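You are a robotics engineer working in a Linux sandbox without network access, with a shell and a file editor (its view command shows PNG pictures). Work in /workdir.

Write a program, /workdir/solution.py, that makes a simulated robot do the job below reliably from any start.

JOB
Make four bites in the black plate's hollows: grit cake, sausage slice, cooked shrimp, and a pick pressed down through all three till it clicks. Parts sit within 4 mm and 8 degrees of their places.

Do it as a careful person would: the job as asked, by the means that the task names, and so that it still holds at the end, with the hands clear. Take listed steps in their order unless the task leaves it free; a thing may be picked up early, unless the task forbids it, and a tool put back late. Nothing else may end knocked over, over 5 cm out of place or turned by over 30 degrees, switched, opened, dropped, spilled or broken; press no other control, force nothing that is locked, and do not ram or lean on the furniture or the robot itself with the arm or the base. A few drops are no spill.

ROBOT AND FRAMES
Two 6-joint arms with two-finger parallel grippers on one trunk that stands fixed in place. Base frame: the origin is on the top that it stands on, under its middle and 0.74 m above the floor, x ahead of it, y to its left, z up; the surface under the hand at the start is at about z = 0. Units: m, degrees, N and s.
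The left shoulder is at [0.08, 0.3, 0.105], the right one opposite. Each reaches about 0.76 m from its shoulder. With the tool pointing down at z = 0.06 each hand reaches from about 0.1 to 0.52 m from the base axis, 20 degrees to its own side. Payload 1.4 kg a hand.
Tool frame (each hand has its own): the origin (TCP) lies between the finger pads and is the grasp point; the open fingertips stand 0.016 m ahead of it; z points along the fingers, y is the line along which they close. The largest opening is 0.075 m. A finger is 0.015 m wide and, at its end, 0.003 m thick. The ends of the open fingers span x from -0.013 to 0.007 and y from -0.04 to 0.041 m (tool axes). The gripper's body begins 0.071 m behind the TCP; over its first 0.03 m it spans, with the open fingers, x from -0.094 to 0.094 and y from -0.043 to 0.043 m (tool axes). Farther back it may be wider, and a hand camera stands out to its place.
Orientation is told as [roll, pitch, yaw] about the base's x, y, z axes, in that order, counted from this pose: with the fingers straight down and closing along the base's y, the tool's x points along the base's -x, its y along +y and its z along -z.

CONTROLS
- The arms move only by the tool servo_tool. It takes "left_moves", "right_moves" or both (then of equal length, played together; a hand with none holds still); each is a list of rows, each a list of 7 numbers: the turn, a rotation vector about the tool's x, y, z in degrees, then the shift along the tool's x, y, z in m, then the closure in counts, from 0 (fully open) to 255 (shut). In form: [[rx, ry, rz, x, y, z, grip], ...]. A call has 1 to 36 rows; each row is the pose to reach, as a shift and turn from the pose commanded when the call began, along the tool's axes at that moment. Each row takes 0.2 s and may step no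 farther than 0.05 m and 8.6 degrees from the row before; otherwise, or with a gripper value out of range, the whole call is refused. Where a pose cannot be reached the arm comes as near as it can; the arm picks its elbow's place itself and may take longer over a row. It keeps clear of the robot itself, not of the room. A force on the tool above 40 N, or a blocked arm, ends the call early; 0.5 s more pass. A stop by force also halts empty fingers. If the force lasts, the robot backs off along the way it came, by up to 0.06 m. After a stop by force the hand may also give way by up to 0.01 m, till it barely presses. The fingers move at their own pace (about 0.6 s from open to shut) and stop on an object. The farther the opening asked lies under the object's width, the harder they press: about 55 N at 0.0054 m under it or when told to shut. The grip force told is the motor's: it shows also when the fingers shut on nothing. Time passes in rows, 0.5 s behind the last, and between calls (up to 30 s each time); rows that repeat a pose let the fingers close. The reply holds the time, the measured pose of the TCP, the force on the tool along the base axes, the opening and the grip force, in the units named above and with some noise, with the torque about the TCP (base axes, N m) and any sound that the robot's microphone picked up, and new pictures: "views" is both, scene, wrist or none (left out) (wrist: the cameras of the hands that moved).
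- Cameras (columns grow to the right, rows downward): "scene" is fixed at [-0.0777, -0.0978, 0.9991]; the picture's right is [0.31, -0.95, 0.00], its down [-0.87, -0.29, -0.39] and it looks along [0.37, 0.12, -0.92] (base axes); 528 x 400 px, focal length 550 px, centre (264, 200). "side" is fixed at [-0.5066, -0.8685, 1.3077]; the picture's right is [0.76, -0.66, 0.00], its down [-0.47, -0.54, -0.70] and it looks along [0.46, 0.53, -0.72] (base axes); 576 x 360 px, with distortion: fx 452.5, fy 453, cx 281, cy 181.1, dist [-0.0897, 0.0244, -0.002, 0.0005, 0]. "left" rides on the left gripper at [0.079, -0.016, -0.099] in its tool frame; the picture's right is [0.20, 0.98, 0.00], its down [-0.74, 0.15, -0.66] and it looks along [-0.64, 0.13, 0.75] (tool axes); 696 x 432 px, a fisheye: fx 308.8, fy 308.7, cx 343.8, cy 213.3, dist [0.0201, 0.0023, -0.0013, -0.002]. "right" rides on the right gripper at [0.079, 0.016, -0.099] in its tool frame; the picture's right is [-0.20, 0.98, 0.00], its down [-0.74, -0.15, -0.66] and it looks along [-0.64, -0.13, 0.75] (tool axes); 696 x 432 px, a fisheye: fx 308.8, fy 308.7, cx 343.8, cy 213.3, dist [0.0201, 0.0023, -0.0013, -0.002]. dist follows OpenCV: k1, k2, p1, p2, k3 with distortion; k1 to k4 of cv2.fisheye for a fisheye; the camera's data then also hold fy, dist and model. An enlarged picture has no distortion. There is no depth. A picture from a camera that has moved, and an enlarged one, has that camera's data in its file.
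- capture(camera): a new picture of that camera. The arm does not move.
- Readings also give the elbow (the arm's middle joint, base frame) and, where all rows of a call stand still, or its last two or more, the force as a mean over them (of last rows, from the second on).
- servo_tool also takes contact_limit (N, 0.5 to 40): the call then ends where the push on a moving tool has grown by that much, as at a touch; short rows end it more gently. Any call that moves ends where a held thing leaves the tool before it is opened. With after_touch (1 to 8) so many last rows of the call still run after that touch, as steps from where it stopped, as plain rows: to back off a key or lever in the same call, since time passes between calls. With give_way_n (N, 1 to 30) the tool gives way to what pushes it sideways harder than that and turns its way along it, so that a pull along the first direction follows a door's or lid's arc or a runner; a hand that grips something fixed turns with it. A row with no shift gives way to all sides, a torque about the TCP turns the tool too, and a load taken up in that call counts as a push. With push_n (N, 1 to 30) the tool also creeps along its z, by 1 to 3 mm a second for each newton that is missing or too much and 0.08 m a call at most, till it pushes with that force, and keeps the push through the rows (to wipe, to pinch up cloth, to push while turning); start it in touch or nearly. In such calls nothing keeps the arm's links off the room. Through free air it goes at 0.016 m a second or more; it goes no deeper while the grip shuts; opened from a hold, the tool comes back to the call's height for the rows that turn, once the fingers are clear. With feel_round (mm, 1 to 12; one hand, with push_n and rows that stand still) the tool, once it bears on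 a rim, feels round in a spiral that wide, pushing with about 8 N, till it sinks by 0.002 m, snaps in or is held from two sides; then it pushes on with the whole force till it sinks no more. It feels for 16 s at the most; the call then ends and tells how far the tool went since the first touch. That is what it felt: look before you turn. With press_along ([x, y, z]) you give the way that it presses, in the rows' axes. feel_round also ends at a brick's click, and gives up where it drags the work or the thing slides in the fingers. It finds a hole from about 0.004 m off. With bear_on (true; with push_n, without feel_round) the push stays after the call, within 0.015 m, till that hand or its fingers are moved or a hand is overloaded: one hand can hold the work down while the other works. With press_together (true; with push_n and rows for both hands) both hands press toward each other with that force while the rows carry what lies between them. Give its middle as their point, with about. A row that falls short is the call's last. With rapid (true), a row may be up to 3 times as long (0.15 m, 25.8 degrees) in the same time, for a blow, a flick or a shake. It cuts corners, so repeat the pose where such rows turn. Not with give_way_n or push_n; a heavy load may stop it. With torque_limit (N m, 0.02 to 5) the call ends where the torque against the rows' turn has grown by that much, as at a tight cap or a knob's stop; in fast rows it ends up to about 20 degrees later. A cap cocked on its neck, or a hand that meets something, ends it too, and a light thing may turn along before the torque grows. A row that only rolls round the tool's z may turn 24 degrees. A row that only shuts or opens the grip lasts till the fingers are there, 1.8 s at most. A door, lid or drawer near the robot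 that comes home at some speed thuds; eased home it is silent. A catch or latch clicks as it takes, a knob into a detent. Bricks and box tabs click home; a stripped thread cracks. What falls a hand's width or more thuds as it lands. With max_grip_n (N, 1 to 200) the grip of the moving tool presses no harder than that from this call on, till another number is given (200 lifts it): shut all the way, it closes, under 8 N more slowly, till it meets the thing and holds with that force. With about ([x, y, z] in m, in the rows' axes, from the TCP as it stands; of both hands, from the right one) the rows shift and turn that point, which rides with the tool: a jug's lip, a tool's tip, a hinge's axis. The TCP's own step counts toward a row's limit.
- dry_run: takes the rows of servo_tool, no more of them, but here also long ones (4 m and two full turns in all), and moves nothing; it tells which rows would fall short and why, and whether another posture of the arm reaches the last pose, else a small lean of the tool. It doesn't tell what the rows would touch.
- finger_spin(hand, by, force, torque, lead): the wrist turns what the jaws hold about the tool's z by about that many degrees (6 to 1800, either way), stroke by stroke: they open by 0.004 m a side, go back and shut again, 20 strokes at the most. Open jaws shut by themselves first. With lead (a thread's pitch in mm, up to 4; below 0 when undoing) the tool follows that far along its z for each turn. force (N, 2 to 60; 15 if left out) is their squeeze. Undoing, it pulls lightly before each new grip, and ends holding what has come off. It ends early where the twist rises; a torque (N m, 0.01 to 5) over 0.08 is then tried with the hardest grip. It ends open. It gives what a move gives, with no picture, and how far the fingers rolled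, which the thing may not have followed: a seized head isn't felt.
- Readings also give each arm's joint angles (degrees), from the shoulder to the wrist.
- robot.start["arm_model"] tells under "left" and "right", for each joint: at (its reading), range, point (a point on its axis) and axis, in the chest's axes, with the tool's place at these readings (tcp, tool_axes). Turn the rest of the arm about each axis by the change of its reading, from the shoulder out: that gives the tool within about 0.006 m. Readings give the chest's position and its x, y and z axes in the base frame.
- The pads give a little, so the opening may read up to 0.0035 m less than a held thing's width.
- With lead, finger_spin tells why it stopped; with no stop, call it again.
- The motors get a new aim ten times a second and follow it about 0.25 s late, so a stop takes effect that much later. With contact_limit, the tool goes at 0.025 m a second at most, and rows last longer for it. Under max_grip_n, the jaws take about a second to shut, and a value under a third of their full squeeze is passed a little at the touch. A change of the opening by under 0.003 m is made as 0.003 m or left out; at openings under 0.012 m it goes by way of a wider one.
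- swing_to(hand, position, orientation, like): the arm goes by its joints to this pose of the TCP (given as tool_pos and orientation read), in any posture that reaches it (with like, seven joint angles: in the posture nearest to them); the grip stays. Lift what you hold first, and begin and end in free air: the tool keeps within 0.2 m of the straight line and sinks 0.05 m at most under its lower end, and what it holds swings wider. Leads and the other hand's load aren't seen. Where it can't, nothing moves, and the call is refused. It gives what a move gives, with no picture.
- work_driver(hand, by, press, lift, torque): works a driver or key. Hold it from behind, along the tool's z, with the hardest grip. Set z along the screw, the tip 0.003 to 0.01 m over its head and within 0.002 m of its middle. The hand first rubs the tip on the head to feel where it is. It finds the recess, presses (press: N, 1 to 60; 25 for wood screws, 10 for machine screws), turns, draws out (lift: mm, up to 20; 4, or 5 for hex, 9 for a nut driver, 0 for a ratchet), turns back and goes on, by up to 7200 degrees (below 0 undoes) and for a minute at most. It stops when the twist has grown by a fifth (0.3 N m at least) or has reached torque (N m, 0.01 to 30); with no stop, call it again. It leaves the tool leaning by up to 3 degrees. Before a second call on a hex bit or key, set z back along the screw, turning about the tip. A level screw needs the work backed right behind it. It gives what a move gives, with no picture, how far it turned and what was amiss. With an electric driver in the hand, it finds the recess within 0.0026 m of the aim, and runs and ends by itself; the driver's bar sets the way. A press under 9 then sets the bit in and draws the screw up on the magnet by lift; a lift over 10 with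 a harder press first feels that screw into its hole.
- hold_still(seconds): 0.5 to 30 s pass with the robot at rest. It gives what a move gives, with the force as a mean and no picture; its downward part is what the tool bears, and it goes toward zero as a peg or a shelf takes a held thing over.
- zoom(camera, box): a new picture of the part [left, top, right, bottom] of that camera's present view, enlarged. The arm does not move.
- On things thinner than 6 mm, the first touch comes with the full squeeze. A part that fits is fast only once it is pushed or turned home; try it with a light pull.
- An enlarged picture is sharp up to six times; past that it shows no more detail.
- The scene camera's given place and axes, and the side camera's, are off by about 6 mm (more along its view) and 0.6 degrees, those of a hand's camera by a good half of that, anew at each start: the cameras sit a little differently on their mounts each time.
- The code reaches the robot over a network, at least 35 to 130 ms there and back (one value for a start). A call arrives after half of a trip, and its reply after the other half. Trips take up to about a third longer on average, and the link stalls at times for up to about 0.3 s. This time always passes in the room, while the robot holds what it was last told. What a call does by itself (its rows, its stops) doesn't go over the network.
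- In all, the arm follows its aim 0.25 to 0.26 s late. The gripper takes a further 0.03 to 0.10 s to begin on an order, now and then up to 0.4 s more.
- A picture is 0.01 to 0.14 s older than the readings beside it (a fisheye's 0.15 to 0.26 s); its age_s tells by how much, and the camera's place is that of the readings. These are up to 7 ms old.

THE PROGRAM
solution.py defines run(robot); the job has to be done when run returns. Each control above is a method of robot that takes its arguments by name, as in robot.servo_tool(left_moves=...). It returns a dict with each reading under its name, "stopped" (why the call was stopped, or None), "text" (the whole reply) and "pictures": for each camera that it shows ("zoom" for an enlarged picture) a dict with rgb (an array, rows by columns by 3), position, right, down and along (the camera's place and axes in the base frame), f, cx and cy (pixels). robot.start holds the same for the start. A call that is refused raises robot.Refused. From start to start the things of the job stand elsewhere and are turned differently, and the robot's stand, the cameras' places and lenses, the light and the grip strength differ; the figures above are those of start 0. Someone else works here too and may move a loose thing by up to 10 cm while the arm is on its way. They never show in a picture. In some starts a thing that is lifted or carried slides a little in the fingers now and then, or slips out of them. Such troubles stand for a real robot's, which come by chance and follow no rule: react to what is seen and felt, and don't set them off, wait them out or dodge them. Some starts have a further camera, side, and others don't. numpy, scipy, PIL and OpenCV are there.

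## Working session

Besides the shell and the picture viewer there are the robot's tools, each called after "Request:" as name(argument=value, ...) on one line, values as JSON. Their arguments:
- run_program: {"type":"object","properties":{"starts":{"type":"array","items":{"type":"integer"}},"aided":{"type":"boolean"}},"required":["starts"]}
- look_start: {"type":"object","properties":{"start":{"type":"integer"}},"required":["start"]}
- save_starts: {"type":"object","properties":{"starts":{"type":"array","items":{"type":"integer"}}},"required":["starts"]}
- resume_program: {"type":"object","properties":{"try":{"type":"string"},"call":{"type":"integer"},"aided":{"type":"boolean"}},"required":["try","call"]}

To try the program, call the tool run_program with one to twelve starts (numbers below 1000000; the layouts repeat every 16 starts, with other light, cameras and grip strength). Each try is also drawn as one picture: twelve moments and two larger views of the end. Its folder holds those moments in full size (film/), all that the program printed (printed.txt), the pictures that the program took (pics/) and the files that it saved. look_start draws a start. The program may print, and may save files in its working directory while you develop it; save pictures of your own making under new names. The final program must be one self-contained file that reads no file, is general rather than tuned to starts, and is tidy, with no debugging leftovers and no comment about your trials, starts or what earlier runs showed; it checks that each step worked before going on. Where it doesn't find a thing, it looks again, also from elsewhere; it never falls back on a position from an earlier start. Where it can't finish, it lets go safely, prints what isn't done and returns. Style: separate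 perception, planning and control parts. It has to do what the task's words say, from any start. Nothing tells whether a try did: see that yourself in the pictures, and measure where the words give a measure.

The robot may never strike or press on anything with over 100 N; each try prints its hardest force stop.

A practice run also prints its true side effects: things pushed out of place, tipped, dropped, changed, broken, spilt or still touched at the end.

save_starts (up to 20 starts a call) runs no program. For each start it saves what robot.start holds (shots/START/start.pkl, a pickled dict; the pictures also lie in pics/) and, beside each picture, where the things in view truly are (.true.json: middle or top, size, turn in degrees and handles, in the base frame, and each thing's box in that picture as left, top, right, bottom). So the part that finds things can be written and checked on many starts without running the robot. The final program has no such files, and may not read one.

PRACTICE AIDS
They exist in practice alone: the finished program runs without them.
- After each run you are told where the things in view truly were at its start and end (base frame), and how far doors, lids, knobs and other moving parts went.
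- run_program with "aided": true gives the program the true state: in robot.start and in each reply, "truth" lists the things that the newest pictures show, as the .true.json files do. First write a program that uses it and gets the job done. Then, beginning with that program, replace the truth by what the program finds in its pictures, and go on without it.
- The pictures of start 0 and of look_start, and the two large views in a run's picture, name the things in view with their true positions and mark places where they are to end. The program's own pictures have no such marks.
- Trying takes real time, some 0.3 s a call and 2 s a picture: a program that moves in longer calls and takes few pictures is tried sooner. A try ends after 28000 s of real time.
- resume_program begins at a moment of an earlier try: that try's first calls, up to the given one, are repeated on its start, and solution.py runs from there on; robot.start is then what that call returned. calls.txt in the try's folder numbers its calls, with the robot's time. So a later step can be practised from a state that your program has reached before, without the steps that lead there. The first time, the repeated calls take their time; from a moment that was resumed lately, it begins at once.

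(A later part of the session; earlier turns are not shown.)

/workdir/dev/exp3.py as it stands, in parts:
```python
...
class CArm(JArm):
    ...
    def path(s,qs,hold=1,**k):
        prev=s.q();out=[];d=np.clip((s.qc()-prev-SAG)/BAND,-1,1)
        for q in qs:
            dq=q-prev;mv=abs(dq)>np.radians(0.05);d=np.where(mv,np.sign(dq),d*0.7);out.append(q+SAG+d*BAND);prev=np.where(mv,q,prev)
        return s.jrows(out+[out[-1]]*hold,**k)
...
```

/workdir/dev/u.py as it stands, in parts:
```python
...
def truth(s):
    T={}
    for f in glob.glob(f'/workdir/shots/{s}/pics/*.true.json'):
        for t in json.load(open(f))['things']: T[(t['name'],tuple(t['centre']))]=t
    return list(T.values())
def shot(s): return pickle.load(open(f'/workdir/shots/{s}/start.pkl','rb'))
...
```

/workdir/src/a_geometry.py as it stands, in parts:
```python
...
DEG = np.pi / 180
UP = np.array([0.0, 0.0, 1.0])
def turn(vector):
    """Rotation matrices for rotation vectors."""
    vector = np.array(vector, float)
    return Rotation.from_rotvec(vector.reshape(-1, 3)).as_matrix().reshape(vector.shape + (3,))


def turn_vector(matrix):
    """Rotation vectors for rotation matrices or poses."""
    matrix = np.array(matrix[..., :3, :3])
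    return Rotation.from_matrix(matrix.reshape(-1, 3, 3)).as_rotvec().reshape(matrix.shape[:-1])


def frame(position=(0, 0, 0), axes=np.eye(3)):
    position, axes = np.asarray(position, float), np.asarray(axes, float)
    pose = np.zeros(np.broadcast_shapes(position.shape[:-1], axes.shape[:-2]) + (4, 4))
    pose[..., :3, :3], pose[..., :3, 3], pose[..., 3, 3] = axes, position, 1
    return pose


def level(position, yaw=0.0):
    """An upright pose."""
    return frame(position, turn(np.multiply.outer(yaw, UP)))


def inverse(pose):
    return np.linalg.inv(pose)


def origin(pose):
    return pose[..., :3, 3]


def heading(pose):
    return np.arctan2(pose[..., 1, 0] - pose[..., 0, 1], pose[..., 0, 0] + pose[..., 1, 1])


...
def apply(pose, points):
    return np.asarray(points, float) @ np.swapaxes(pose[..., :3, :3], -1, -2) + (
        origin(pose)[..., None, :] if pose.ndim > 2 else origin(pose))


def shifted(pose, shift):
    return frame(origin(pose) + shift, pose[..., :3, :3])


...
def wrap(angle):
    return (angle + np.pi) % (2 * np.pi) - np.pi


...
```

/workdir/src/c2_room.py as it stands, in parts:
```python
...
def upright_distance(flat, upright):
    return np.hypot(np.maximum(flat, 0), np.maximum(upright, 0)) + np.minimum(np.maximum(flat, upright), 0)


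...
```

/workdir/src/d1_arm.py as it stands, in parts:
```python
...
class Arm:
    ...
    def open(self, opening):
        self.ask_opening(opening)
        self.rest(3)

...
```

```bash
cd /workdir && cat > src/a2_things.py <<'E'


@dataclass(frozen=True)
class Kind:
    name: str
    radius: float
    height: float
    width: float  # between the pads
    pinch: float  # the height at which the pads take it
    force: float  # of the grip, in N
    seat: float  # the height of its underside in a finished bite
    lift: float  # how far it goes straight up and down
    lean: float  # of the tool, where there is a choice


CAKE = Kind("grit cake", 0.026, 0.020, 0.048, 0.0125, 3.5, 0.007, 0.035, 0.0)
SAUSAGE = Kind("sausage slice", 0.0205, 0.010, 0.039, 0.0075, 3.0, 0.027, 0.035, 0.0)
SHRIMP = Kind("shrimp", 0.022, 0.015, 0.039, 0.0075, 3.5, 0.037, 0.035, 0.0)
PICK = Kind("pick", 0.007, 0.078, 0.013, 0.066, 40.0, 0.011, 0.05, 20 * DEG)
KINDS = (CAKE, SAUSAGE, SHRIMP, PICK)

PLATE_SIZE = np.array([0.324, 0.092, 0.012])
PLATE_CORNER = 0.02
HOLLOWS = np.array([[x, 0, 0] for x in (-0.117, -0.039, 0.039, 0.117)])  # the plate's x points to the robot's right
HOLLOW_RADIUS = 0.0295
HOLE_RADIUS = 0.0033
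SHRIMP_TURN = 118 * DEG  # of its open side from the plate's x, as the recipe card draws it
TRAY_FLOOR, TRAY_RIM = 0.004, 0.012
HOLDER_FLOOR, HOLDER_TOP = 0.005, 0.036
PICK_HEAD = 0.069  # its middle, from the tip
CARD_WIDTH, CARD_LENGTH, CARD_LEAN = 0.43, 0.30, 30 * DEG
WALL_BEHIND_CARD = 0.19


@dataclass(eq=False)
class Part:
    kind: Kind
    pose: np.ndarray
    score: float = 0.0
E
cat > src/b1_view.py <<'E'


# ====================================================================================== perception

def camera_pose(picture):
    axes = np.column_stack([picture["right"], picture["down"], picture["along"]])
    return frame(picture["position"], turn(turn_vector(axes)))


def blur(image, sigma):
    return cv2.GaussianBlur(image, (0, 0), sigma)


def ramp(values, low, high):
    return np.clip((values - low) / (high - low), 0, 1)


def sample(image, pixels, outside=np.nan):
    """The image's values at pixel positions of any shape."""
    columns, rows = np.nan_to_num(pixels, nan=-9).astype(np.float32).reshape(-1, pixels.shape[-2], 2).transpose(2, 0, 1)
    values = cv2.remap(image, columns, rows, cv2.INTER_LINEAR, borderValue=(outside,) * 4)
    return values.reshape(pixels.shape[:-1] + image.shape[2:])


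class View:
    """A picture and the pose of its camera."""

    def __init__(self, picture, pose=None):
        self.rgb = picture["rgb"].astype(np.float32)
        self.pose = camera_pose(picture) if pose is None else pose
        self.focal = np.array([picture["f"], picture.get("fy", picture["f"])])
        self.centre = np.array([picture["cx"], picture["cy"]]) - 0.5
        self.fisheye = picture["dist"] if picture.get("model") == "fisheye" else None
        self.hidden = np.zeros(self.rgb.shape[:2], np.uint8)
        if self.fisheye is not None:
            self.hidden[:] = 1
            cv2.circle(self.hidden, np.int32(self.centre).tolist(), int(0.475 * self.rgb.shape[1]), 0, -1)

    def project(self, points):
        local = apply(inverse(self.pose), points)
        if self.fisheye is None:
            return local[..., :2] / np.maximum(local[..., 2:], 1e-3) * self.focal + self.centre
        aside = np.linalg.norm(local[..., :2], axis=-1, keepdims=True) + 1e-12
        angle = np.minimum(np.arctan2(aside, local[..., 2:]), 1.5)
        return local[..., :2] / aside * angle * np.polyval([*self.fisheye[::-1], 1], angle ** 2) * self.focal + self.centre

    def scale(self, point):
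        """Pixels to a metre at this point."""
        return self.focal[0] / np.linalg.norm(point - origin(self.pose))

    def covering(self, pieces, margin=0):
        """A mask of convex pieces, each given by points."""
        mask = np.zeros_like(self.hidden)
        for piece in pieces:
            hull = cv2.convexHull(np.int32(self.project(piece).clip(-2000, 3000) * 8))
            cv2.fillConvexPoly(mask, hull, 1, shift=3)
        return cv2.dilate(mask, cv2.getStructuringElement(cv2.MORPH_ELLIPSE, (2 * margin + 1,) * 2))


def hues(rgb):
    """Redness, yellowness and lightness, on a scale that shadows only shift in lightness."""
    red, green, blue = np.log(np.maximum(rgb, 0) + 4).transpose(2, 0, 1)
    return np.dstack([red - green, green - blue, np.log(rgb.mean(2).clip(0) + 4)])


class TopView:
    """A level plane of a view as seen from straight above, in colours that count from the table's."""

    STEP = 0.0015
    CORNER, SIZE = np.array([-0.2, -0.75]), (600, 1000)

    def __init__(self, view, height, table=None):
        self.view, self.height = view, height
        rows, columns = np.mgrid[:self.SIZE[1], :self.SIZE[0]]
        self.points = self.place(np.dstack([columns, rows]))
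        pixels = view.project(self.points)
        steep = (origin(view.pose) - self.points)[..., 2] > 0.3 * np.linalg.norm(origin(view.pose) - self.points, axis=-1)
        self.seen = steep & (sample(view.hidden, pixels, 1) == 0)
        colours = hues(sample(blur(view.rgb, 0.5), pixels, 0))
        middle = self.seen & (abs(self.points[..., 0] - 0.25) < 0.25)
        self.table = np.median(colours[middle], axis=0) if table is None else table
        self.red, self.yellow, self.light = ((colours - self.table) * self.seen[..., None]).transpose(2, 0, 1)

    def place(self, cells):
        return np.concatenate([self.CORNER + self.STEP * cells, np.full(cells.shape[:-1] + (1,), self.height)], -1)

    def cells(self, points):
        return (points[..., :2] - self.CORNER) / self.STEP

    def response(self, image, reach, inside, outside, yaw=0.0, shrink=1):
        """Everywhere, the image's mean over a pattern's inside less that over its outside; both test x and y."""
        step = self.STEP * shrink
        y, x = np.mgrid[-int(reach / step):int(reach / step) + 1, -int(reach / step):int(reach / step) + 1] * step
        x, y = x * np.cos(yaw) + y * np.sin(yaw), y * np.cos(yaw) - x * np.sin(yaw)
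        kernel = inside(x, y) / inside(x, y).sum() - outside(x, y) / outside(x, y).sum()
        small = cv2.resize(image.astype(np.float32), None, fx=1 / shrink, fy=1 / shrink, interpolation=cv2.INTER_AREA)
        return cv2.resize(cv2.filter2D(small, -1, kernel, borderType=cv2.BORDER_CONSTANT), self.SIZE)

    def disc_response(self, image, inside, outside):
        """The same for two rings, each given by its inner and outer radius."""
        def band(low, high):
            return lambda x, y: (np.hypot(x, y) >= low) & (np.hypot(x, y) <= high)
        return self.response(image, max(*inside, *outside), band(*inside), band(*outside))

    def peaks(self, scores, least, spacing, yaws=(0.0,)):
        """Poses and scores of the local maxima, best first; scores holds one layer for each yaw."""
        best = np.max(scores, axis=0) * self.seen
        found = []
        while best.max() > least and len(found) < 12:
            row, column = np.unravel_index(best.argmax(), best.shape)
            yaw = yaws[np.argmax([layer[row, column] for layer in scores])]
            found.append((level(self.points[row, column], yaw), float(best[row, column])))
            cv2.circle(best, (int(column), int(row)), int(spacing / self.STEP), 0, -1)
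        return found
E
cat > src/b2_find.py <<'E'


def rounded_box(x, y, half_length, half_width, corner):
    """Distance from a rectangle with rounded corners, negative inside."""
    return upright_distance(abs(x) - half_length + corner, abs(y) - half_width + corner) - corner


def find_plate(top):
    """The best match for the plate and its score."""
    grey = ramp(-top.yellow, 0.06, 0.15) * ramp(-top.light, -0.25, 0.0)

    def outline(x, y):
        return rounded_box(x, y, *PLATE_SIZE[:2] / 2, PLATE_CORNER)

    def between_hollows(x, y):
        return np.min([np.hypot(x - hollow[0], y) for hollow in HOLLOWS], axis=0) > HOLLOW_RADIUS

    yaws = np.arange(-180, 0, 3) * DEG
    scores = [top.response(grey * (1 + ramp(-top.light, 0.0, 0.3)) / 2, 0.19, lambda x, y: (outline(x, y) < 0) & between_hollows(x, y),
                           lambda x, y: abs(outline(x, y) - 0.008) < 0.008, yaw, 2) for yaw in yaws]
    pose, score = top.peaks(scores, -1, 0.1, yaws)[0]
    return shifted(pose, -top.height * UP), score


def find_card(top):
    """The middle of the recipe card's lower edge, with x towards the wall, and its score."""
    white = ramp(-top.yellow, 0.04, 0.11) * ramp(top.light, -0.35, -0.15)

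    def inside(x, y):
        return (x > 0) & (x < 0.13) & (abs(y) < CARD_WIDTH / 2) & ((x < 0.03) | (abs(y) < 0.04))

    def outside(x, y):
        return (x > -0.012) & (x < 0.03) & (abs(y) < CARD_WIDTH / 2 + 0.04) & ~inside(x, y)

    yaws = np.arange(-30, 31, 3) * DEG
    return top.peaks([top.response(white, 0.27, inside, outside, yaw, 2) for yaw in yaws], -1, 0.1, yaws)[0]


def shrimp_cover(x, y, grow=0.0):
    """Whether points of a shrimp's own frame lie under it."""
    return np.min([np.hypot(x - ball[0], y - ball[1]) - ball[3] for ball in SHRIMP_BALLS], axis=0) < grow


def find_parts(view, table):
    """Everything that looks like a part, best first."""
    found = []

    def add(kind, top, foot, scores, least, yaws=(0.0,)):
        for pose, score in top.peaks(scores, least, 1.6 * kind.radius + 0.01, yaws):
            found.append(Part(kind, shifted(pose, (foot - top.height) * UP), score))

    for kind in (CAKE, SAUSAGE):
        top = TopView(view, kind.height, table)
        if kind is CAKE:
            looks = [ramp(top.yellow - top.red, 0.06, 0.18)]
        else:
            looks = [ramp(top.red, 0.12, 0.3), ramp(np.hypot(top.red, top.yellow), 0.06, 0.16) * (top.yellow < top.red + 0.02)]
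        disc = np.max([top.disc_response(look, kind.radius * np.array([0.3, 0.9]), kind.radius * np.array([1.15, 1.5]))
                       for look in looks], axis=0)
        hole = top.disc_response(top.light, (0.006, 0.011), (0, 0.0025))
        hole = cv2.dilate(ramp(hole, 0.05, 0.3), np.ones((5, 5)))
        add(kind, top, 0.0, [disc * (0.3 + 0.7 * hole)], 0.4)

    top = TopView(view, TRAY_FLOOR + 0.009, table)
    orange = ramp(top.red, 0.05, 0.25) * ramp(top.light, -0.9, -0.5)
    yaws = np.arange(0, 360, 12) * DEG
    add(SHRIMP, top, TRAY_FLOOR, [top.response(orange, 0.035, shrimp_cover, lambda x, y: ~shrimp_cover(x, y, 0.001) & shrimp_cover(x, y, 0.009), yaw)
                                  for yaw in yaws], 0.4, yaws)

    top = TopView(view, HOLDER_FLOOR + PICK_HEAD, table)
    head = top.disc_response(ramp(top.red, 0.45, 0.8), (0, 0.006), (0.013, 0.018))
    add(PICK, top, HOLDER_FLOOR, [head], 0.4)
    return sorted(found, key=lambda part: -part.score)
E
cat > src/b0_shapes.py <<'E'


# A shrimp as a row of balls (x, y, z, radius) round its curl, from the head to the tail fan; it opens towards x.
SHRIMP_BALLS = np.array([[0.0145 * np.cos(a * DEG), 0.0145 * np.sin(a * DEG), r, r] for a, r in zip(np.linspace(45, 295, 12), np.interp(np.linspace(0, 1, 12), [0, .15, .5, 1], [.0068, .0075, .0065, .0032]))] + [[0.0155, -0.0165, 0.004, 0.006]])
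E
cat > dev/build.sh <<'E'
#!/bin/bash
# usage: build.sh [tail files]
cd /workdir; cat src/a_geometry.py src/a2_things.py src/b1_view.py src/b0_shapes.py src/b[2-9]*.py src/c*.py src/d*.py "$@" > ${OUT:-solution.py}
E
chmod +x dev/build.sh
cat > dev/lib.py <<'E'
import sys,os; sys.path.insert(0,'/workdir/dev')
import u,pickle,json,glob,time
from u import wr,tile,shot,truth
for f in ['a_geometry','a2_things','b1_view','b0_shapes']+sorted(os.path.basename(f)[:-3] for p in('b[2-9]*','c*','d*') for f in glob.glob(f'/workdir/src/{p}.py')):
    exec(compile(open(f'/workdir/src/{f}.py').read(),f,'exec'))
def kind_of(t): return {'grit cake':CAKE,'sausage slice':SAUSAGE,'cooked shrimp':SHRIMP,'bamboo pick':PICK}.get(t['name'])
E
cat > tmp/t.py <<'E'
from lib import *
cv2.setNumThreads(1)
for s in map(int,sys.argv[1:]):
    t0=time.time();v=View(shot(s)['pictures']['scene']);T=truth(s)
    top=TopView(v,0.012);pl,sc=find_plate(top);cd,cs=find_card(TopView(v,0,top.table));P=find_parts(v,top.table)
    tp=[t for t in T if 'plate' in t['name']][0];off=origin(pl)-tp['centre'];off[2]=0
    if np.linalg.norm(off)>0.03: print('PLATE',off);off*=0
    out={k:[] for k in KINDS};fp=[]
    for p in P:
        c=[t for t in T if kind_of(t) is p.kind and np.linalg.norm((origin(p.pose)-off-t['centre'])[:2])<0.02]
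        if c: out[p.kind].append('%.0f'%(p.score*10)+('(%d)'%round(wrap(heading(p.pose)-c[0]['yaw']*DEG)/DEG) if p.kind is SHRIMP else ''))
        elif apply(inverse(cd),origin(p.pose))[0]<0 or abs(apply(inverse(cd),origin(p.pose))[1])>0.3: fp.append('%s%.1f@%.2f,%.2f'%(p.kind.name[:2],p.score,*origin(p.pose)[:2]))
    print(s,'pl %.2f %d'%(sc,wrap(2*(heading(pl)-tp['yaw']*DEG))/2/DEG),'card %.2f'%cs,origin(cd)[:2].round(2),round(heading(cd)/DEG),'|'.join(' '.join(x) for x in out.values()),'FP',*fp)
print(time.time()-t0)
E
export PYTHONPATH=/workdir/dev; python tmp/t.py 0 1 4 7 8 12 15 17 20 24 35 37
```

```text
Traceback (most recent call last):
  File "/workdir/tmp/t.py", line 1, in <module>
    from lib import *
  File "/workdir/dev/lib.py", line 2, in <module>
    import u,pickle,json,glob,time
  File "/workdir/dev/u.py", line 2, in <module>
    from exp_head import *
  File "/workdir/dev/exp_head.py", line 1, in <module>
    import numpy as np, cv2, pickle, time, os
ModuleNotFoundError: No module named 'cv2'
```

```bash
cd /workdir; ls; ls src dev tmp; cat dev/build.sh; cat src/a_geometry.py src/a2_things.py
```

```text
dev
pics
runs
shots
solution.py
src
start0
tmp
dev:
build.sh
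exp2.py
exp3.py
exp_head.py
kin.py
lib.py
log.py
u.py

src:
a2_things.py
a_geometry.py
b0_shapes.py
b1_view.py
b2_find.py
c1_kinematics.py
c2_room.py
d1_arm.py

tmp:
a.png
fit1.pkl
fit1.py
fit2.py
grid.py
m0.png
m1.png
m2.png
m3.png
mont.py
run.py
t.py
#!/bin/bash
# usage: build.sh [tail files]
cd /workdir; cat src/a_geometry.py src/a2_things.py src/b1_view.py src/b0_shapes.py src/b[2-9]*.py src/c*.py src/d*.py "$@" > ${OUT:-solution.py}
"""Builds four shrimp and grit bites on the black plate.

The file has four parts: geometry (poses, sizes), perception (pictures to poses), planning (grasps
and routes) and control (the arms and the steps of the job). Lengths are in metres and angles in
radians. A pose is a 4 x 4 matrix; a part's pose lies in the middle of its underside.
"""
import itertools
from collections import namedtuple
from dataclasses import dataclass, field

import cv2
import numpy as np
from scipy.ndimage import gaussian_filter1d
from scipy.optimize import least_squares, linear_sum_assignment
from scipy.sparse.csgraph import dijkstra
from scipy.spatial.transform import Rotation

# ======================================================================================== geometry

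DEG = np.pi / 180
UP = np.array([0.0, 0.0, 1.0])


def turn(vector):
    """Rotation matrices for rotation vectors."""
    vector = np.array(vector, float)
    return Rotation.from_rotvec(vector.reshape(-1, 3)).as_matrix().reshape(vector.shape + (3,))


def turn_vector(matrix):
    """Rotation vectors for rotation matrices or poses."""
    matrix = np.array(matrix[..., :3, :3])
    return Rotation.from_matrix(matrix.reshape(-1, 3, 3)).as_rotvec().reshape(matrix.shape[:-1])


def frame(position=(0, 0, 0), axes=np.eye(3)):
    position, axes = np.asarray(position, float), np.asarray(axes, float)
    pose = np.zeros(np.broadcast_shapes(position.shape[:-1], axes.shape[:-2]) + (4, 4))
    pose[..., :3, :3], pose[..., :3, 3], pose[..., 3, 3] = axes, position, 1
    return pose


def level(position, yaw=0.0):
    """An upright pose."""
    return frame(position, turn(np.multiply.outer(yaw, UP)))


def inverse(pose):
    return np.linalg.inv(pose)


def origin(pose):
    return pose[..., :3, 3]


def heading(pose):
    return np.arctan2(pose[..., 1, 0] - pose[..., 0, 1], pose[..., 0, 0] + pose[..., 1, 1])


def tilt(pose):
    return np.arccos(np.clip(pose[..., 2, 2], -1, 1))


def apply(pose, points):
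    return np.asarray(points, float) @ np.swapaxes(pose[..., :3, :3], -1, -2) + (
        origin(pose)[..., None, :] if pose.ndim > 2 else origin(pose))


def shifted(pose, shift):
    return frame(origin(pose) + shift, pose[..., :3, :3])


def nudged(pose, step):
    """The pose shifted by step[:3] and turned about its origin by step[3:], both in base axes."""
    return frame(origin(pose) + step[..., :3], turn(step[..., 3:]) @ pose[..., :3, :3])


def difference(pose, other):
    """The step that nudges other to pose."""
    spin = turn_vector(pose[..., :3, :3] @ np.swapaxes(other[..., :3, :3], -1, -2))
    return np.concatenate([origin(pose) - origin(other), spin], -1)


def apart(pose, other):
    """Distance as seen from above."""
    return np.linalg.norm((origin(pose) - origin(other))[..., :2], axis=-1)


def wrap(angle):
    return (angle + np.pi) % (2 * np.pi) - np.pi


def ring(radius, height, count=48):
    angles = np.arange(count) * 2 * np.pi / count
    return np.column_stack([radius * np.cos(angles), radius * np.sin(angles), np.full(count, height)])


@dataclass(frozen=True)
class Kind:
    name: str
    radius: float
    height: float
    width: float  # between the pads
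    pinch: float  # the height at which the pads take it
    force: float  # of the grip, in N
    seat: float  # the height of its underside in a finished bite
    lift: float  # how far it goes straight up and down
    lean: float  # of the tool, where there is a choice


CAKE = Kind("grit cake", 0.026, 0.020, 0.048, 0.0125, 3.5, 0.007, 0.035, 0.0)
SAUSAGE = Kind("sausage slice", 0.0205, 0.010, 0.039, 0.0075, 3.0, 0.027, 0.035, 0.0)
SHRIMP = Kind("shrimp", 0.022, 0.015, 0.039, 0.0075, 3.5, 0.037, 0.035, 0.0)
PICK = Kind("pick", 0.007, 0.078, 0.013, 0.066, 40.0, 0.011, 0.05, 20 * DEG)
KINDS = (CAKE, SAUSAGE, SHRIMP, PICK)

PLATE_SIZE = np.array([0.324, 0.092, 0.012])
PLATE_CORNER = 0.02
HOLLOWS = np.array([[x, 0, 0] for x in (-0.117, -0.039, 0.039, 0.117)])  # the plate's x points to the robot's right
HOLLOW_RADIUS = 0.0295
HOLE_RADIUS = 0.0033
SHRIMP_TURN = 118 * DEG  # of its open side from the plate's x, as the recipe card draws it
TRAY_FLOOR, TRAY_RIM = 0.004, 0.012
HOLDER_FLOOR, HOLDER_TOP = 0.005, 0.036
PICK_HEAD = 0.069  # its middle, from the tip
CARD_WIDTH, CARD_LENGTH, CARD_LEAN = 0.43, 0.30, 30 * DEG
WALL_BEHIND_CARD = 0.19


@dataclass(eq=False)
class Part:
    kind: Kind
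    pose: np.ndarray
    score: float = 0.0
```

```bash
cd /workdir; cat src/b1_view.py src/b0_shapes.py src/b2_find.py; cat tmp/t.py; cat dev/lib.py dev/u.py dev/log.py
```

```text
# ====================================================================================== perception

def camera_pose(picture):
    axes = np.column_stack([picture["right"], picture["down"], picture["along"]])
    return frame(picture["position"], turn(turn_vector(axes)))


def blur(image, sigma):
    return cv2.GaussianBlur(image, (0, 0), sigma)


def ramp(values, low, high):
    return np.clip((values - low) / (high - low), 0, 1)


def sample(image, pixels, outside=np.nan):
    """The image's values at pixel positions of any shape."""
    columns, rows = np.nan_to_num(pixels, nan=-9).astype(np.float32).reshape(-1, pixels.shape[-2], 2).transpose(2, 0, 1)
    values = cv2.remap(image, columns, rows, cv2.INTER_LINEAR, borderValue=(outside,) * 4)
    return values.reshape(pixels.shape[:-1] + image.shape[2:])


class View:
    """A picture and the pose of its camera."""

    def __init__(self, picture, pose=None):
        self.rgb = picture["rgb"].astype(np.float32)
        self.pose = camera_pose(picture) if pose is None else pose
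        self.focal = np.array([picture["f"], picture.get("fy", picture["f"])])
        self.centre = np.array([picture["cx"], picture["cy"]]) - 0.5
        self.fisheye = picture["dist"] if picture.get("model") == "fisheye" else None
        self.hidden = np.zeros(self.rgb.shape[:2], np.uint8)
        if self.fisheye is not None:
            self.hidden[:] = 1
            cv2.circle(self.hidden, np.int32(self.centre).tolist(), int(0.475 * self.rgb.shape[1]), 0, -1)

    def project(self, points):
        local = apply(inverse(self.pose), points)
        if self.fisheye is None:
            return local[..., :2] / np.maximum(local[..., 2:], 1e-3) * self.focal + self.centre
        aside = np.linalg.norm(local[..., :2], axis=-1, keepdims=True) + 1e-12
        angle = np.minimum(np.arctan2(aside, local[..., 2:]), 1.5)
        return local[..., :2] / aside * angle * np.polyval([*self.fisheye[::-1], 1], angle ** 2) * self.focal + self.centre

    def scale(self, point):
        """Pixels to a metre at this point."""
        return self.focal[0] / np.linalg.norm(point - origin(self.pose))

    def covering(self, pieces, margin=0):
        """A mask of convex pieces, each given by points."""
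        mask = np.zeros_like(self.hidden)
        for piece in pieces:
            hull = cv2.convexHull(np.int32(self.project(piece).clip(-2000, 3000) * 8))
            cv2.fillConvexPoly(mask, hull, 1, shift=3)
        return cv2.dilate(mask, cv2.getStructuringElement(cv2.MORPH_ELLIPSE, (2 * margin + 1,) * 2))


def hues(rgb):
    """Redness, yellowness and lightness, on a scale that shadows only shift in lightness."""
    red, green, blue = np.log(np.maximum(rgb, 0) + 4).transpose(2, 0, 1)
    return np.dstack([red - green, green - blue, np.log(rgb.mean(2).clip(0) + 4)])


class TopView:
    """A level plane of a view as seen from straight above, in colours that count from the table's."""

    STEP = 0.0015
    CORNER, SIZE = np.array([-0.2, -0.75]), (600, 1000)

    def __init__(self, view, height, table=None):
        self.view, self.height = view, height
        rows, columns = np.mgrid[:self.SIZE[1], :self.SIZE[0]]
        self.points = self.place(np.dstack([columns, rows]))
        pixels = view.project(self.points)
        steep = (origin(view.pose) - self.points)[..., 2] > 0.3 * np.linalg.norm(origin(view.pose) - self.points, axis=-1)
        self.seen = steep & (sample(view.hidden, pixels, 1) == 0)
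        colours = hues(sample(blur(view.rgb, 0.5), pixels, 0))
        middle = self.seen & (abs(self.points[..., 0] - 0.25) < 0.25)
        self.table = np.median(colours[middle], axis=0) if table is None else table
        self.red, self.yellow, self.light = ((colours - self.table) * self.seen[..., None]).transpose(2, 0, 1)

    def place(self, cells):
        return np.concatenate([self.CORNER + self.STEP * cells, np.full(cells.shape[:-1] + (1,), self.height)], -1)

    def cells(self, points):
        return (points[..., :2] - self.CORNER) / self.STEP

    def response(self, image, reach, inside, outside, yaw=0.0, shrink=1):
        """Everywhere, the image's mean over a pattern's inside less that over its outside; both test x and y."""
        step = self.STEP * shrink
        y, x = np.mgrid[-int(reach / step):int(reach / step) + 1, -int(reach / step):int(reach / step) + 1] * step
        x, y = x * np.cos(yaw) + y * np.sin(yaw), y * np.cos(yaw) - x * np.sin(yaw)
        kernel = inside(x, y) / inside(x, y).sum() - outside(x, y) / outside(x, y).sum()
        small = cv2.resize(image.astype(np.float32), None, fx=1 / shrink, fy=1 / shrink, interpolation=cv2.INTER_AREA)
        return cv2.resize(cv2.filter2D(small, -1, kernel, borderType=cv2.BORDER_CONSTANT), self.SIZE)

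    def disc_response(self, image, inside, outside):
        """The same for two rings, each given by its inner and outer radius."""
        def band(low, high):
            return lambda x, y: (np.hypot(x, y) >= low) & (np.hypot(x, y) <= high)
        return self.response(image, max(*inside, *outside), band(*inside), band(*outside))

    def peaks(self, scores, least, spacing, yaws=(0.0,)):
        """Poses and scores of the local maxima, best first; scores holds one layer for each yaw."""
        best = np.max(scores, axis=0) * self.seen
        found = []
        while best.max() > least and len(found) < 12:
            row, column = np.unravel_index(best.argmax(), best.shape)
            yaw = yaws[np.argmax([layer[row, column] for layer in scores])]
            found.append((level(self.points[row, column], yaw), float(best[row, column])))
            cv2.circle(best, (int(column), int(row)), int(spacing / self.STEP), 0, -1)
        return found


# A shrimp as a row of balls (x, y, z, radius) round its curl, from the head to the tail fan; it opens towards x.
SHRIMP_BALLS = np.array([[0.0145 * np.cos(a * DEG), 0.0145 * np.sin(a * DEG), r, r] for a, r in zip(np.linspace(45, 295, 12), np.interp(np.linspace(0, 1, 12), [0, .15, .5, 1], [.0068, .0075, .0065, .0032]))] + [[0.0155, -0.0165, 0.004, 0.006]])


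def rounded_box(x, y, half_length, half_width, corner):
    """Distance from a rectangle with rounded corners, negative inside."""
    return upright_distance(abs(x) - half_length + corner, abs(y) - half_width + corner) - corner


def find_plate(top):
    """The best match for the plate and its score."""
    grey = ramp(-top.yellow, 0.06, 0.15) * ramp(-top.light, -0.25, 0.0)

    def outline(x, y):
        return rounded_box(x, y, *PLATE_SIZE[:2] / 2, PLATE_CORNER)

    def between_hollows(x, y):
        return np.min([np.hypot(x - hollow[0], y) for hollow in HOLLOWS], axis=0) > HOLLOW_RADIUS

    yaws = np.arange(-180, 0, 3) * DEG
    scores = [top.response(grey * (1 + ramp(-top.light, 0.0, 0.3)) / 2, 0.19, lambda x, y: (outline(x, y) < 0) & between_hollows(x, y),
                           lambda x, y: abs(outline(x, y) - 0.008) < 0.008, yaw, 2) for yaw in yaws]
    pose, score = top.peaks(scores, -1, 0.1, yaws)[0]
    return shifted(pose, -top.height * UP), score


def find_card(top):
    """The middle of the recipe card's lower edge, with x towards the wall, and its score."""
    white = ramp(-top.yellow, 0.04, 0.11) * ramp(top.light, -0.35, -0.15)

    def inside(x, y):
        return (x > 0) & (x < 0.13) & (abs(y) < CARD_WIDTH / 2) & ((x < 0.03) | (abs(y) < 0.04))

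    def outside(x, y):
        return (x > -0.012) & (x < 0.03) & (abs(y) < CARD_WIDTH / 2 + 0.04) & ~inside(x, y)

    yaws = np.arange(-30, 31, 3) * DEG
    return top.peaks([top.response(white, 0.27, inside, outside, yaw, 2) for yaw in yaws], -1, 0.1, yaws)[0]


def shrimp_cover(x, y, grow=0.0):
    """Whether points of a shrimp's own frame lie under it."""
    return np.min([np.hypot(x - ball[0], y - ball[1]) - ball[3] for ball in SHRIMP_BALLS], axis=0) < grow


def find_parts(view, table):
    """Everything that looks like a part, best first."""
    found = []

    def add(kind, top, foot, scores, least, yaws=(0.0,)):
        for pose, score in top.peaks(scores, least, 1.6 * kind.radius + 0.01, yaws):
            found.append(Part(kind, shifted(pose, (foot - top.height) * UP), score))

    for kind in (CAKE, SAUSAGE):
        top = TopView(view, kind.height, table)
        if kind is CAKE:
            looks = [ramp(top.yellow - top.red, 0.06, 0.18)]
        else:
            looks = [ramp(top.red, 0.12, 0.3), ramp(np.hypot(top.red, top.yellow), 0.06, 0.16) * (top.yellow < top.red + 0.02)]
        disc = np.max([top.disc_response(look, kind.radius * np.array([0.3, 0.9]), kind.radius * np.array([1.15, 1.5]))
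                       for look in looks], axis=0)
        hole = top.disc_response(top.light, (0.006, 0.011), (0, 0.0025))
        hole = cv2.dilate(ramp(hole, 0.05, 0.3), np.ones((5, 5)))
        add(kind, top, 0.0, [disc * (0.3 + 0.7 * hole)], 0.4)

    top = TopView(view, TRAY_FLOOR + 0.009, table)
    orange = ramp(top.red, 0.05, 0.25) * ramp(top.light, -0.9, -0.5)
    yaws = np.arange(0, 360, 12) * DEG
    add(SHRIMP, top, TRAY_FLOOR, [top.response(orange, 0.035, shrimp_cover, lambda x, y: ~shrimp_cover(x, y, 0.001) & shrimp_cover(x, y, 0.009), yaw)
                                  for yaw in yaws], 0.4, yaws)

    top = TopView(view, HOLDER_FLOOR + PICK_HEAD, table)
    head = top.disc_response(ramp(top.red, 0.45, 0.8), (0, 0.006), (0.013, 0.018))
    add(PICK, top, HOLDER_FLOOR, [head], 0.4)
    return sorted(found, key=lambda part: -part.score)
from lib import *
cv2.setNumThreads(1)
for s in map(int,sys.argv[1:]):
    t0=time.time();v=View(shot(s)['pictures']['scene']);T=truth(s)
    top=TopView(v,0.012);pl,sc=find_plate(top);cd,cs=find_card(TopView(v,0,top.table));P=find_parts(v,top.table)
    tp=[t for t in T if 'plate' in t['name']][0];off=origin(pl)-tp['centre'];off[2]=0
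    if np.linalg.norm(off)>0.03: print('PLATE',off);off*=0
    out={k:[] for k in KINDS};fp=[]
    for p in P:
        c=[t for t in T if kind_of(t) is p.kind and np.linalg.norm((origin(p.pose)-off-t['centre'])[:2])<0.02]
        if c: out[p.kind].append('%.0f'%(p.score*10)+('(%d)'%round(wrap(heading(p.pose)-c[0]['yaw']*DEG)/DEG) if p.kind is SHRIMP else ''))
        elif apply(inverse(cd),origin(p.pose))[0]<0 or abs(apply(inverse(cd),origin(p.pose))[1])>0.3: fp.append('%s%.1f@%.2f,%.2f'%(p.kind.name[:2],p.score,*origin(p.pose)[:2]))
    print(s,'pl %.2f %d'%(sc,wrap(2*(heading(pl)-tp['yaw']*DEG))/2/DEG),'card %.2f'%cs,origin(cd)[:2].round(2),round(heading(cd)/DEG),'|'.join(' '.join(x) for x in out.values()),'FP',*fp)
print(time.time()-t0)
import sys,os; sys.path.insert(0,'/workdir/dev')
import u,pickle,json,glob,time
from u import wr,tile,shot,truth
for f in ['a_geometry','a2_things','b1_view','b0_shapes']+sorted(os.path.basename(f)[:-3] for p in('b[2-9]*','c*','d*') for f in glob.glob(f'/workdir/src/{p}.py')):
    exec(compile(open(f'/workdir/src/{f}.py').read(),f,'exec'))
def kind_of(t): return {'grit cake':CAKE,'sausage slice':SAUSAGE,'cooked shrimp':SHRIMP,'bamboo pick':PICK}.get(t['name'])
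import sys; sys.path.insert(0,'/workdir/dev')
from exp_head import *
import json
def load(f):
    p=json.load(open(f[:-4]+'.json'));p={k:(np.array(v) if isinstance(v,list) else v) for k,v in p.items()}
    p['rgb']=cv2.imread(f)[...,::-1].copy();return p
def rect(pic,c,yaw,w,h,z,res):
    u,v=np.meshgrid(np.arange(-w/2,w/2,res),np.arange(h/2,-h/2,-res))
    a=np.radians(yaw);P=np.stack([c[0]+u*np.cos(a)-v*np.sin(a),c[1]+u*np.sin(a)+v*np.cos(a),z+0*u],-1)
    uv=project(pic,P.reshape(-1,3)).reshape(*u.shape,2).astype('f4')-0.5
    return cv2.remap(pic['rgb'],uv[...,0],uv[...,1],cv2.INTER_CUBIC)
def wr(f,im): cv2.imwrite(f,np.ascontiguousarray(im[...,::-1]) if im.ndim==3 else im)
J=[0,1,3,4,5,6]
class Kin:
    def __init__(s,start,h):
        m=start['arm_model'][h];s.q0=np.radians(m['at'])[J];s.pt=np.array(m['point'])[J]+[0,0,0.105];s.ax=np.array(m['axis'])[J];s.ax/=np.linalg.norm(s.ax,axis=1)[:,None]
        s.p0=np.array(m['tcp'])+[0,0,0.105];s.R0=Rot.from_matrix(np.array(m['tool_axes']).T).as_matrix()
    def fk(s,q):
        R=np.eye(3);t=np.zeros(3);Jm=np.zeros((6,6));A=[];P=[]
        for i in range(6):
            A.append(R@s.ax[i]);P.append(R@s.pt[i]+t)
            Ri=Rot.from_rotvec(s.ax[i]*(q[i]-s.q0[i])).as_matrix()
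            t=t+R@(s.pt[i]-Ri@s.pt[i]);R=R@Ri
        p=R@s.p0+t;A=np.array(A)
        return p,R@s.R0,np.vstack([np.cross(A,p-np.array(P)).T,A.T])
    def ik(s,p,R,q):
        q=q.copy()
        for _ in range(20):
            a,b,Jm=s.fk(q);e=np.r_[p-a,Rot.from_matrix(R@b.T).as_rotvec()]
            q+=np.linalg.solve(Jm,e)
            if abs(e).max()<1e-6:break
        return q
import glob
np.set_printoptions(suppress=True,linewidth=200,precision=3)
def truth(s):
    T={}
    for f in glob.glob(f'/workdir/shots/{s}/pics/*.true.json'):
        for t in json.load(open(f))['things']: T[(t['name'],tuple(t['centre']))]=t
    return list(T.values())
def shot(s): return pickle.load(open(f'/workdir/shots/{s}/start.pkl','rb'))
def tile(ims,n):
    H=max(i.shape[0] for i in ims);W=max(i.shape[1] for i in ims);G=np.zeros((-(-len(ims)//n)*H,n*W,3),'u1')
    for k,i in enumerate(ims): G[k//n*H:k//n*H+i.shape[0],k%n*W:k%n*W+i.shape[1]]=i if i.ndim==3 else i[...,None]
    return G


# ---- dev
import pickle, time, os, traceback
np.set_printoptions(suppress=True, linewidth=200, precision=3)
LOG = []
class Spy:
    def __init__(s, robot):
        s.r = robot; s.start = robot.start; s.Refused = robot.Refused; s.clock = 0; s.truth = robot.start.get('truth'); s.n = 0; s.last = robot.start
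    def __getattr__(s, name):
        f = getattr(s.r, name)
        def call(**k):
            r = f(**k); s.n += 1; s.clock = r.get('clock', s.clock); s.last = r
            if r.get('truth'): s.truth = r['truth']
            x = [x for x in r['text'].split('\n') if not x.startswith(('left_', 'right_', 'chest', 'clock', 'taken')) and 'joints allow' not in x and 'times;' not in x]
            if (x or r['stopped']) and name != 'dry_run': print('  !!', s.n, s.clock, name, x, r['stopped'])
            return r
        return call
def save(): pickle.dump(LOG, open('log.pkl', 'wb'))
```

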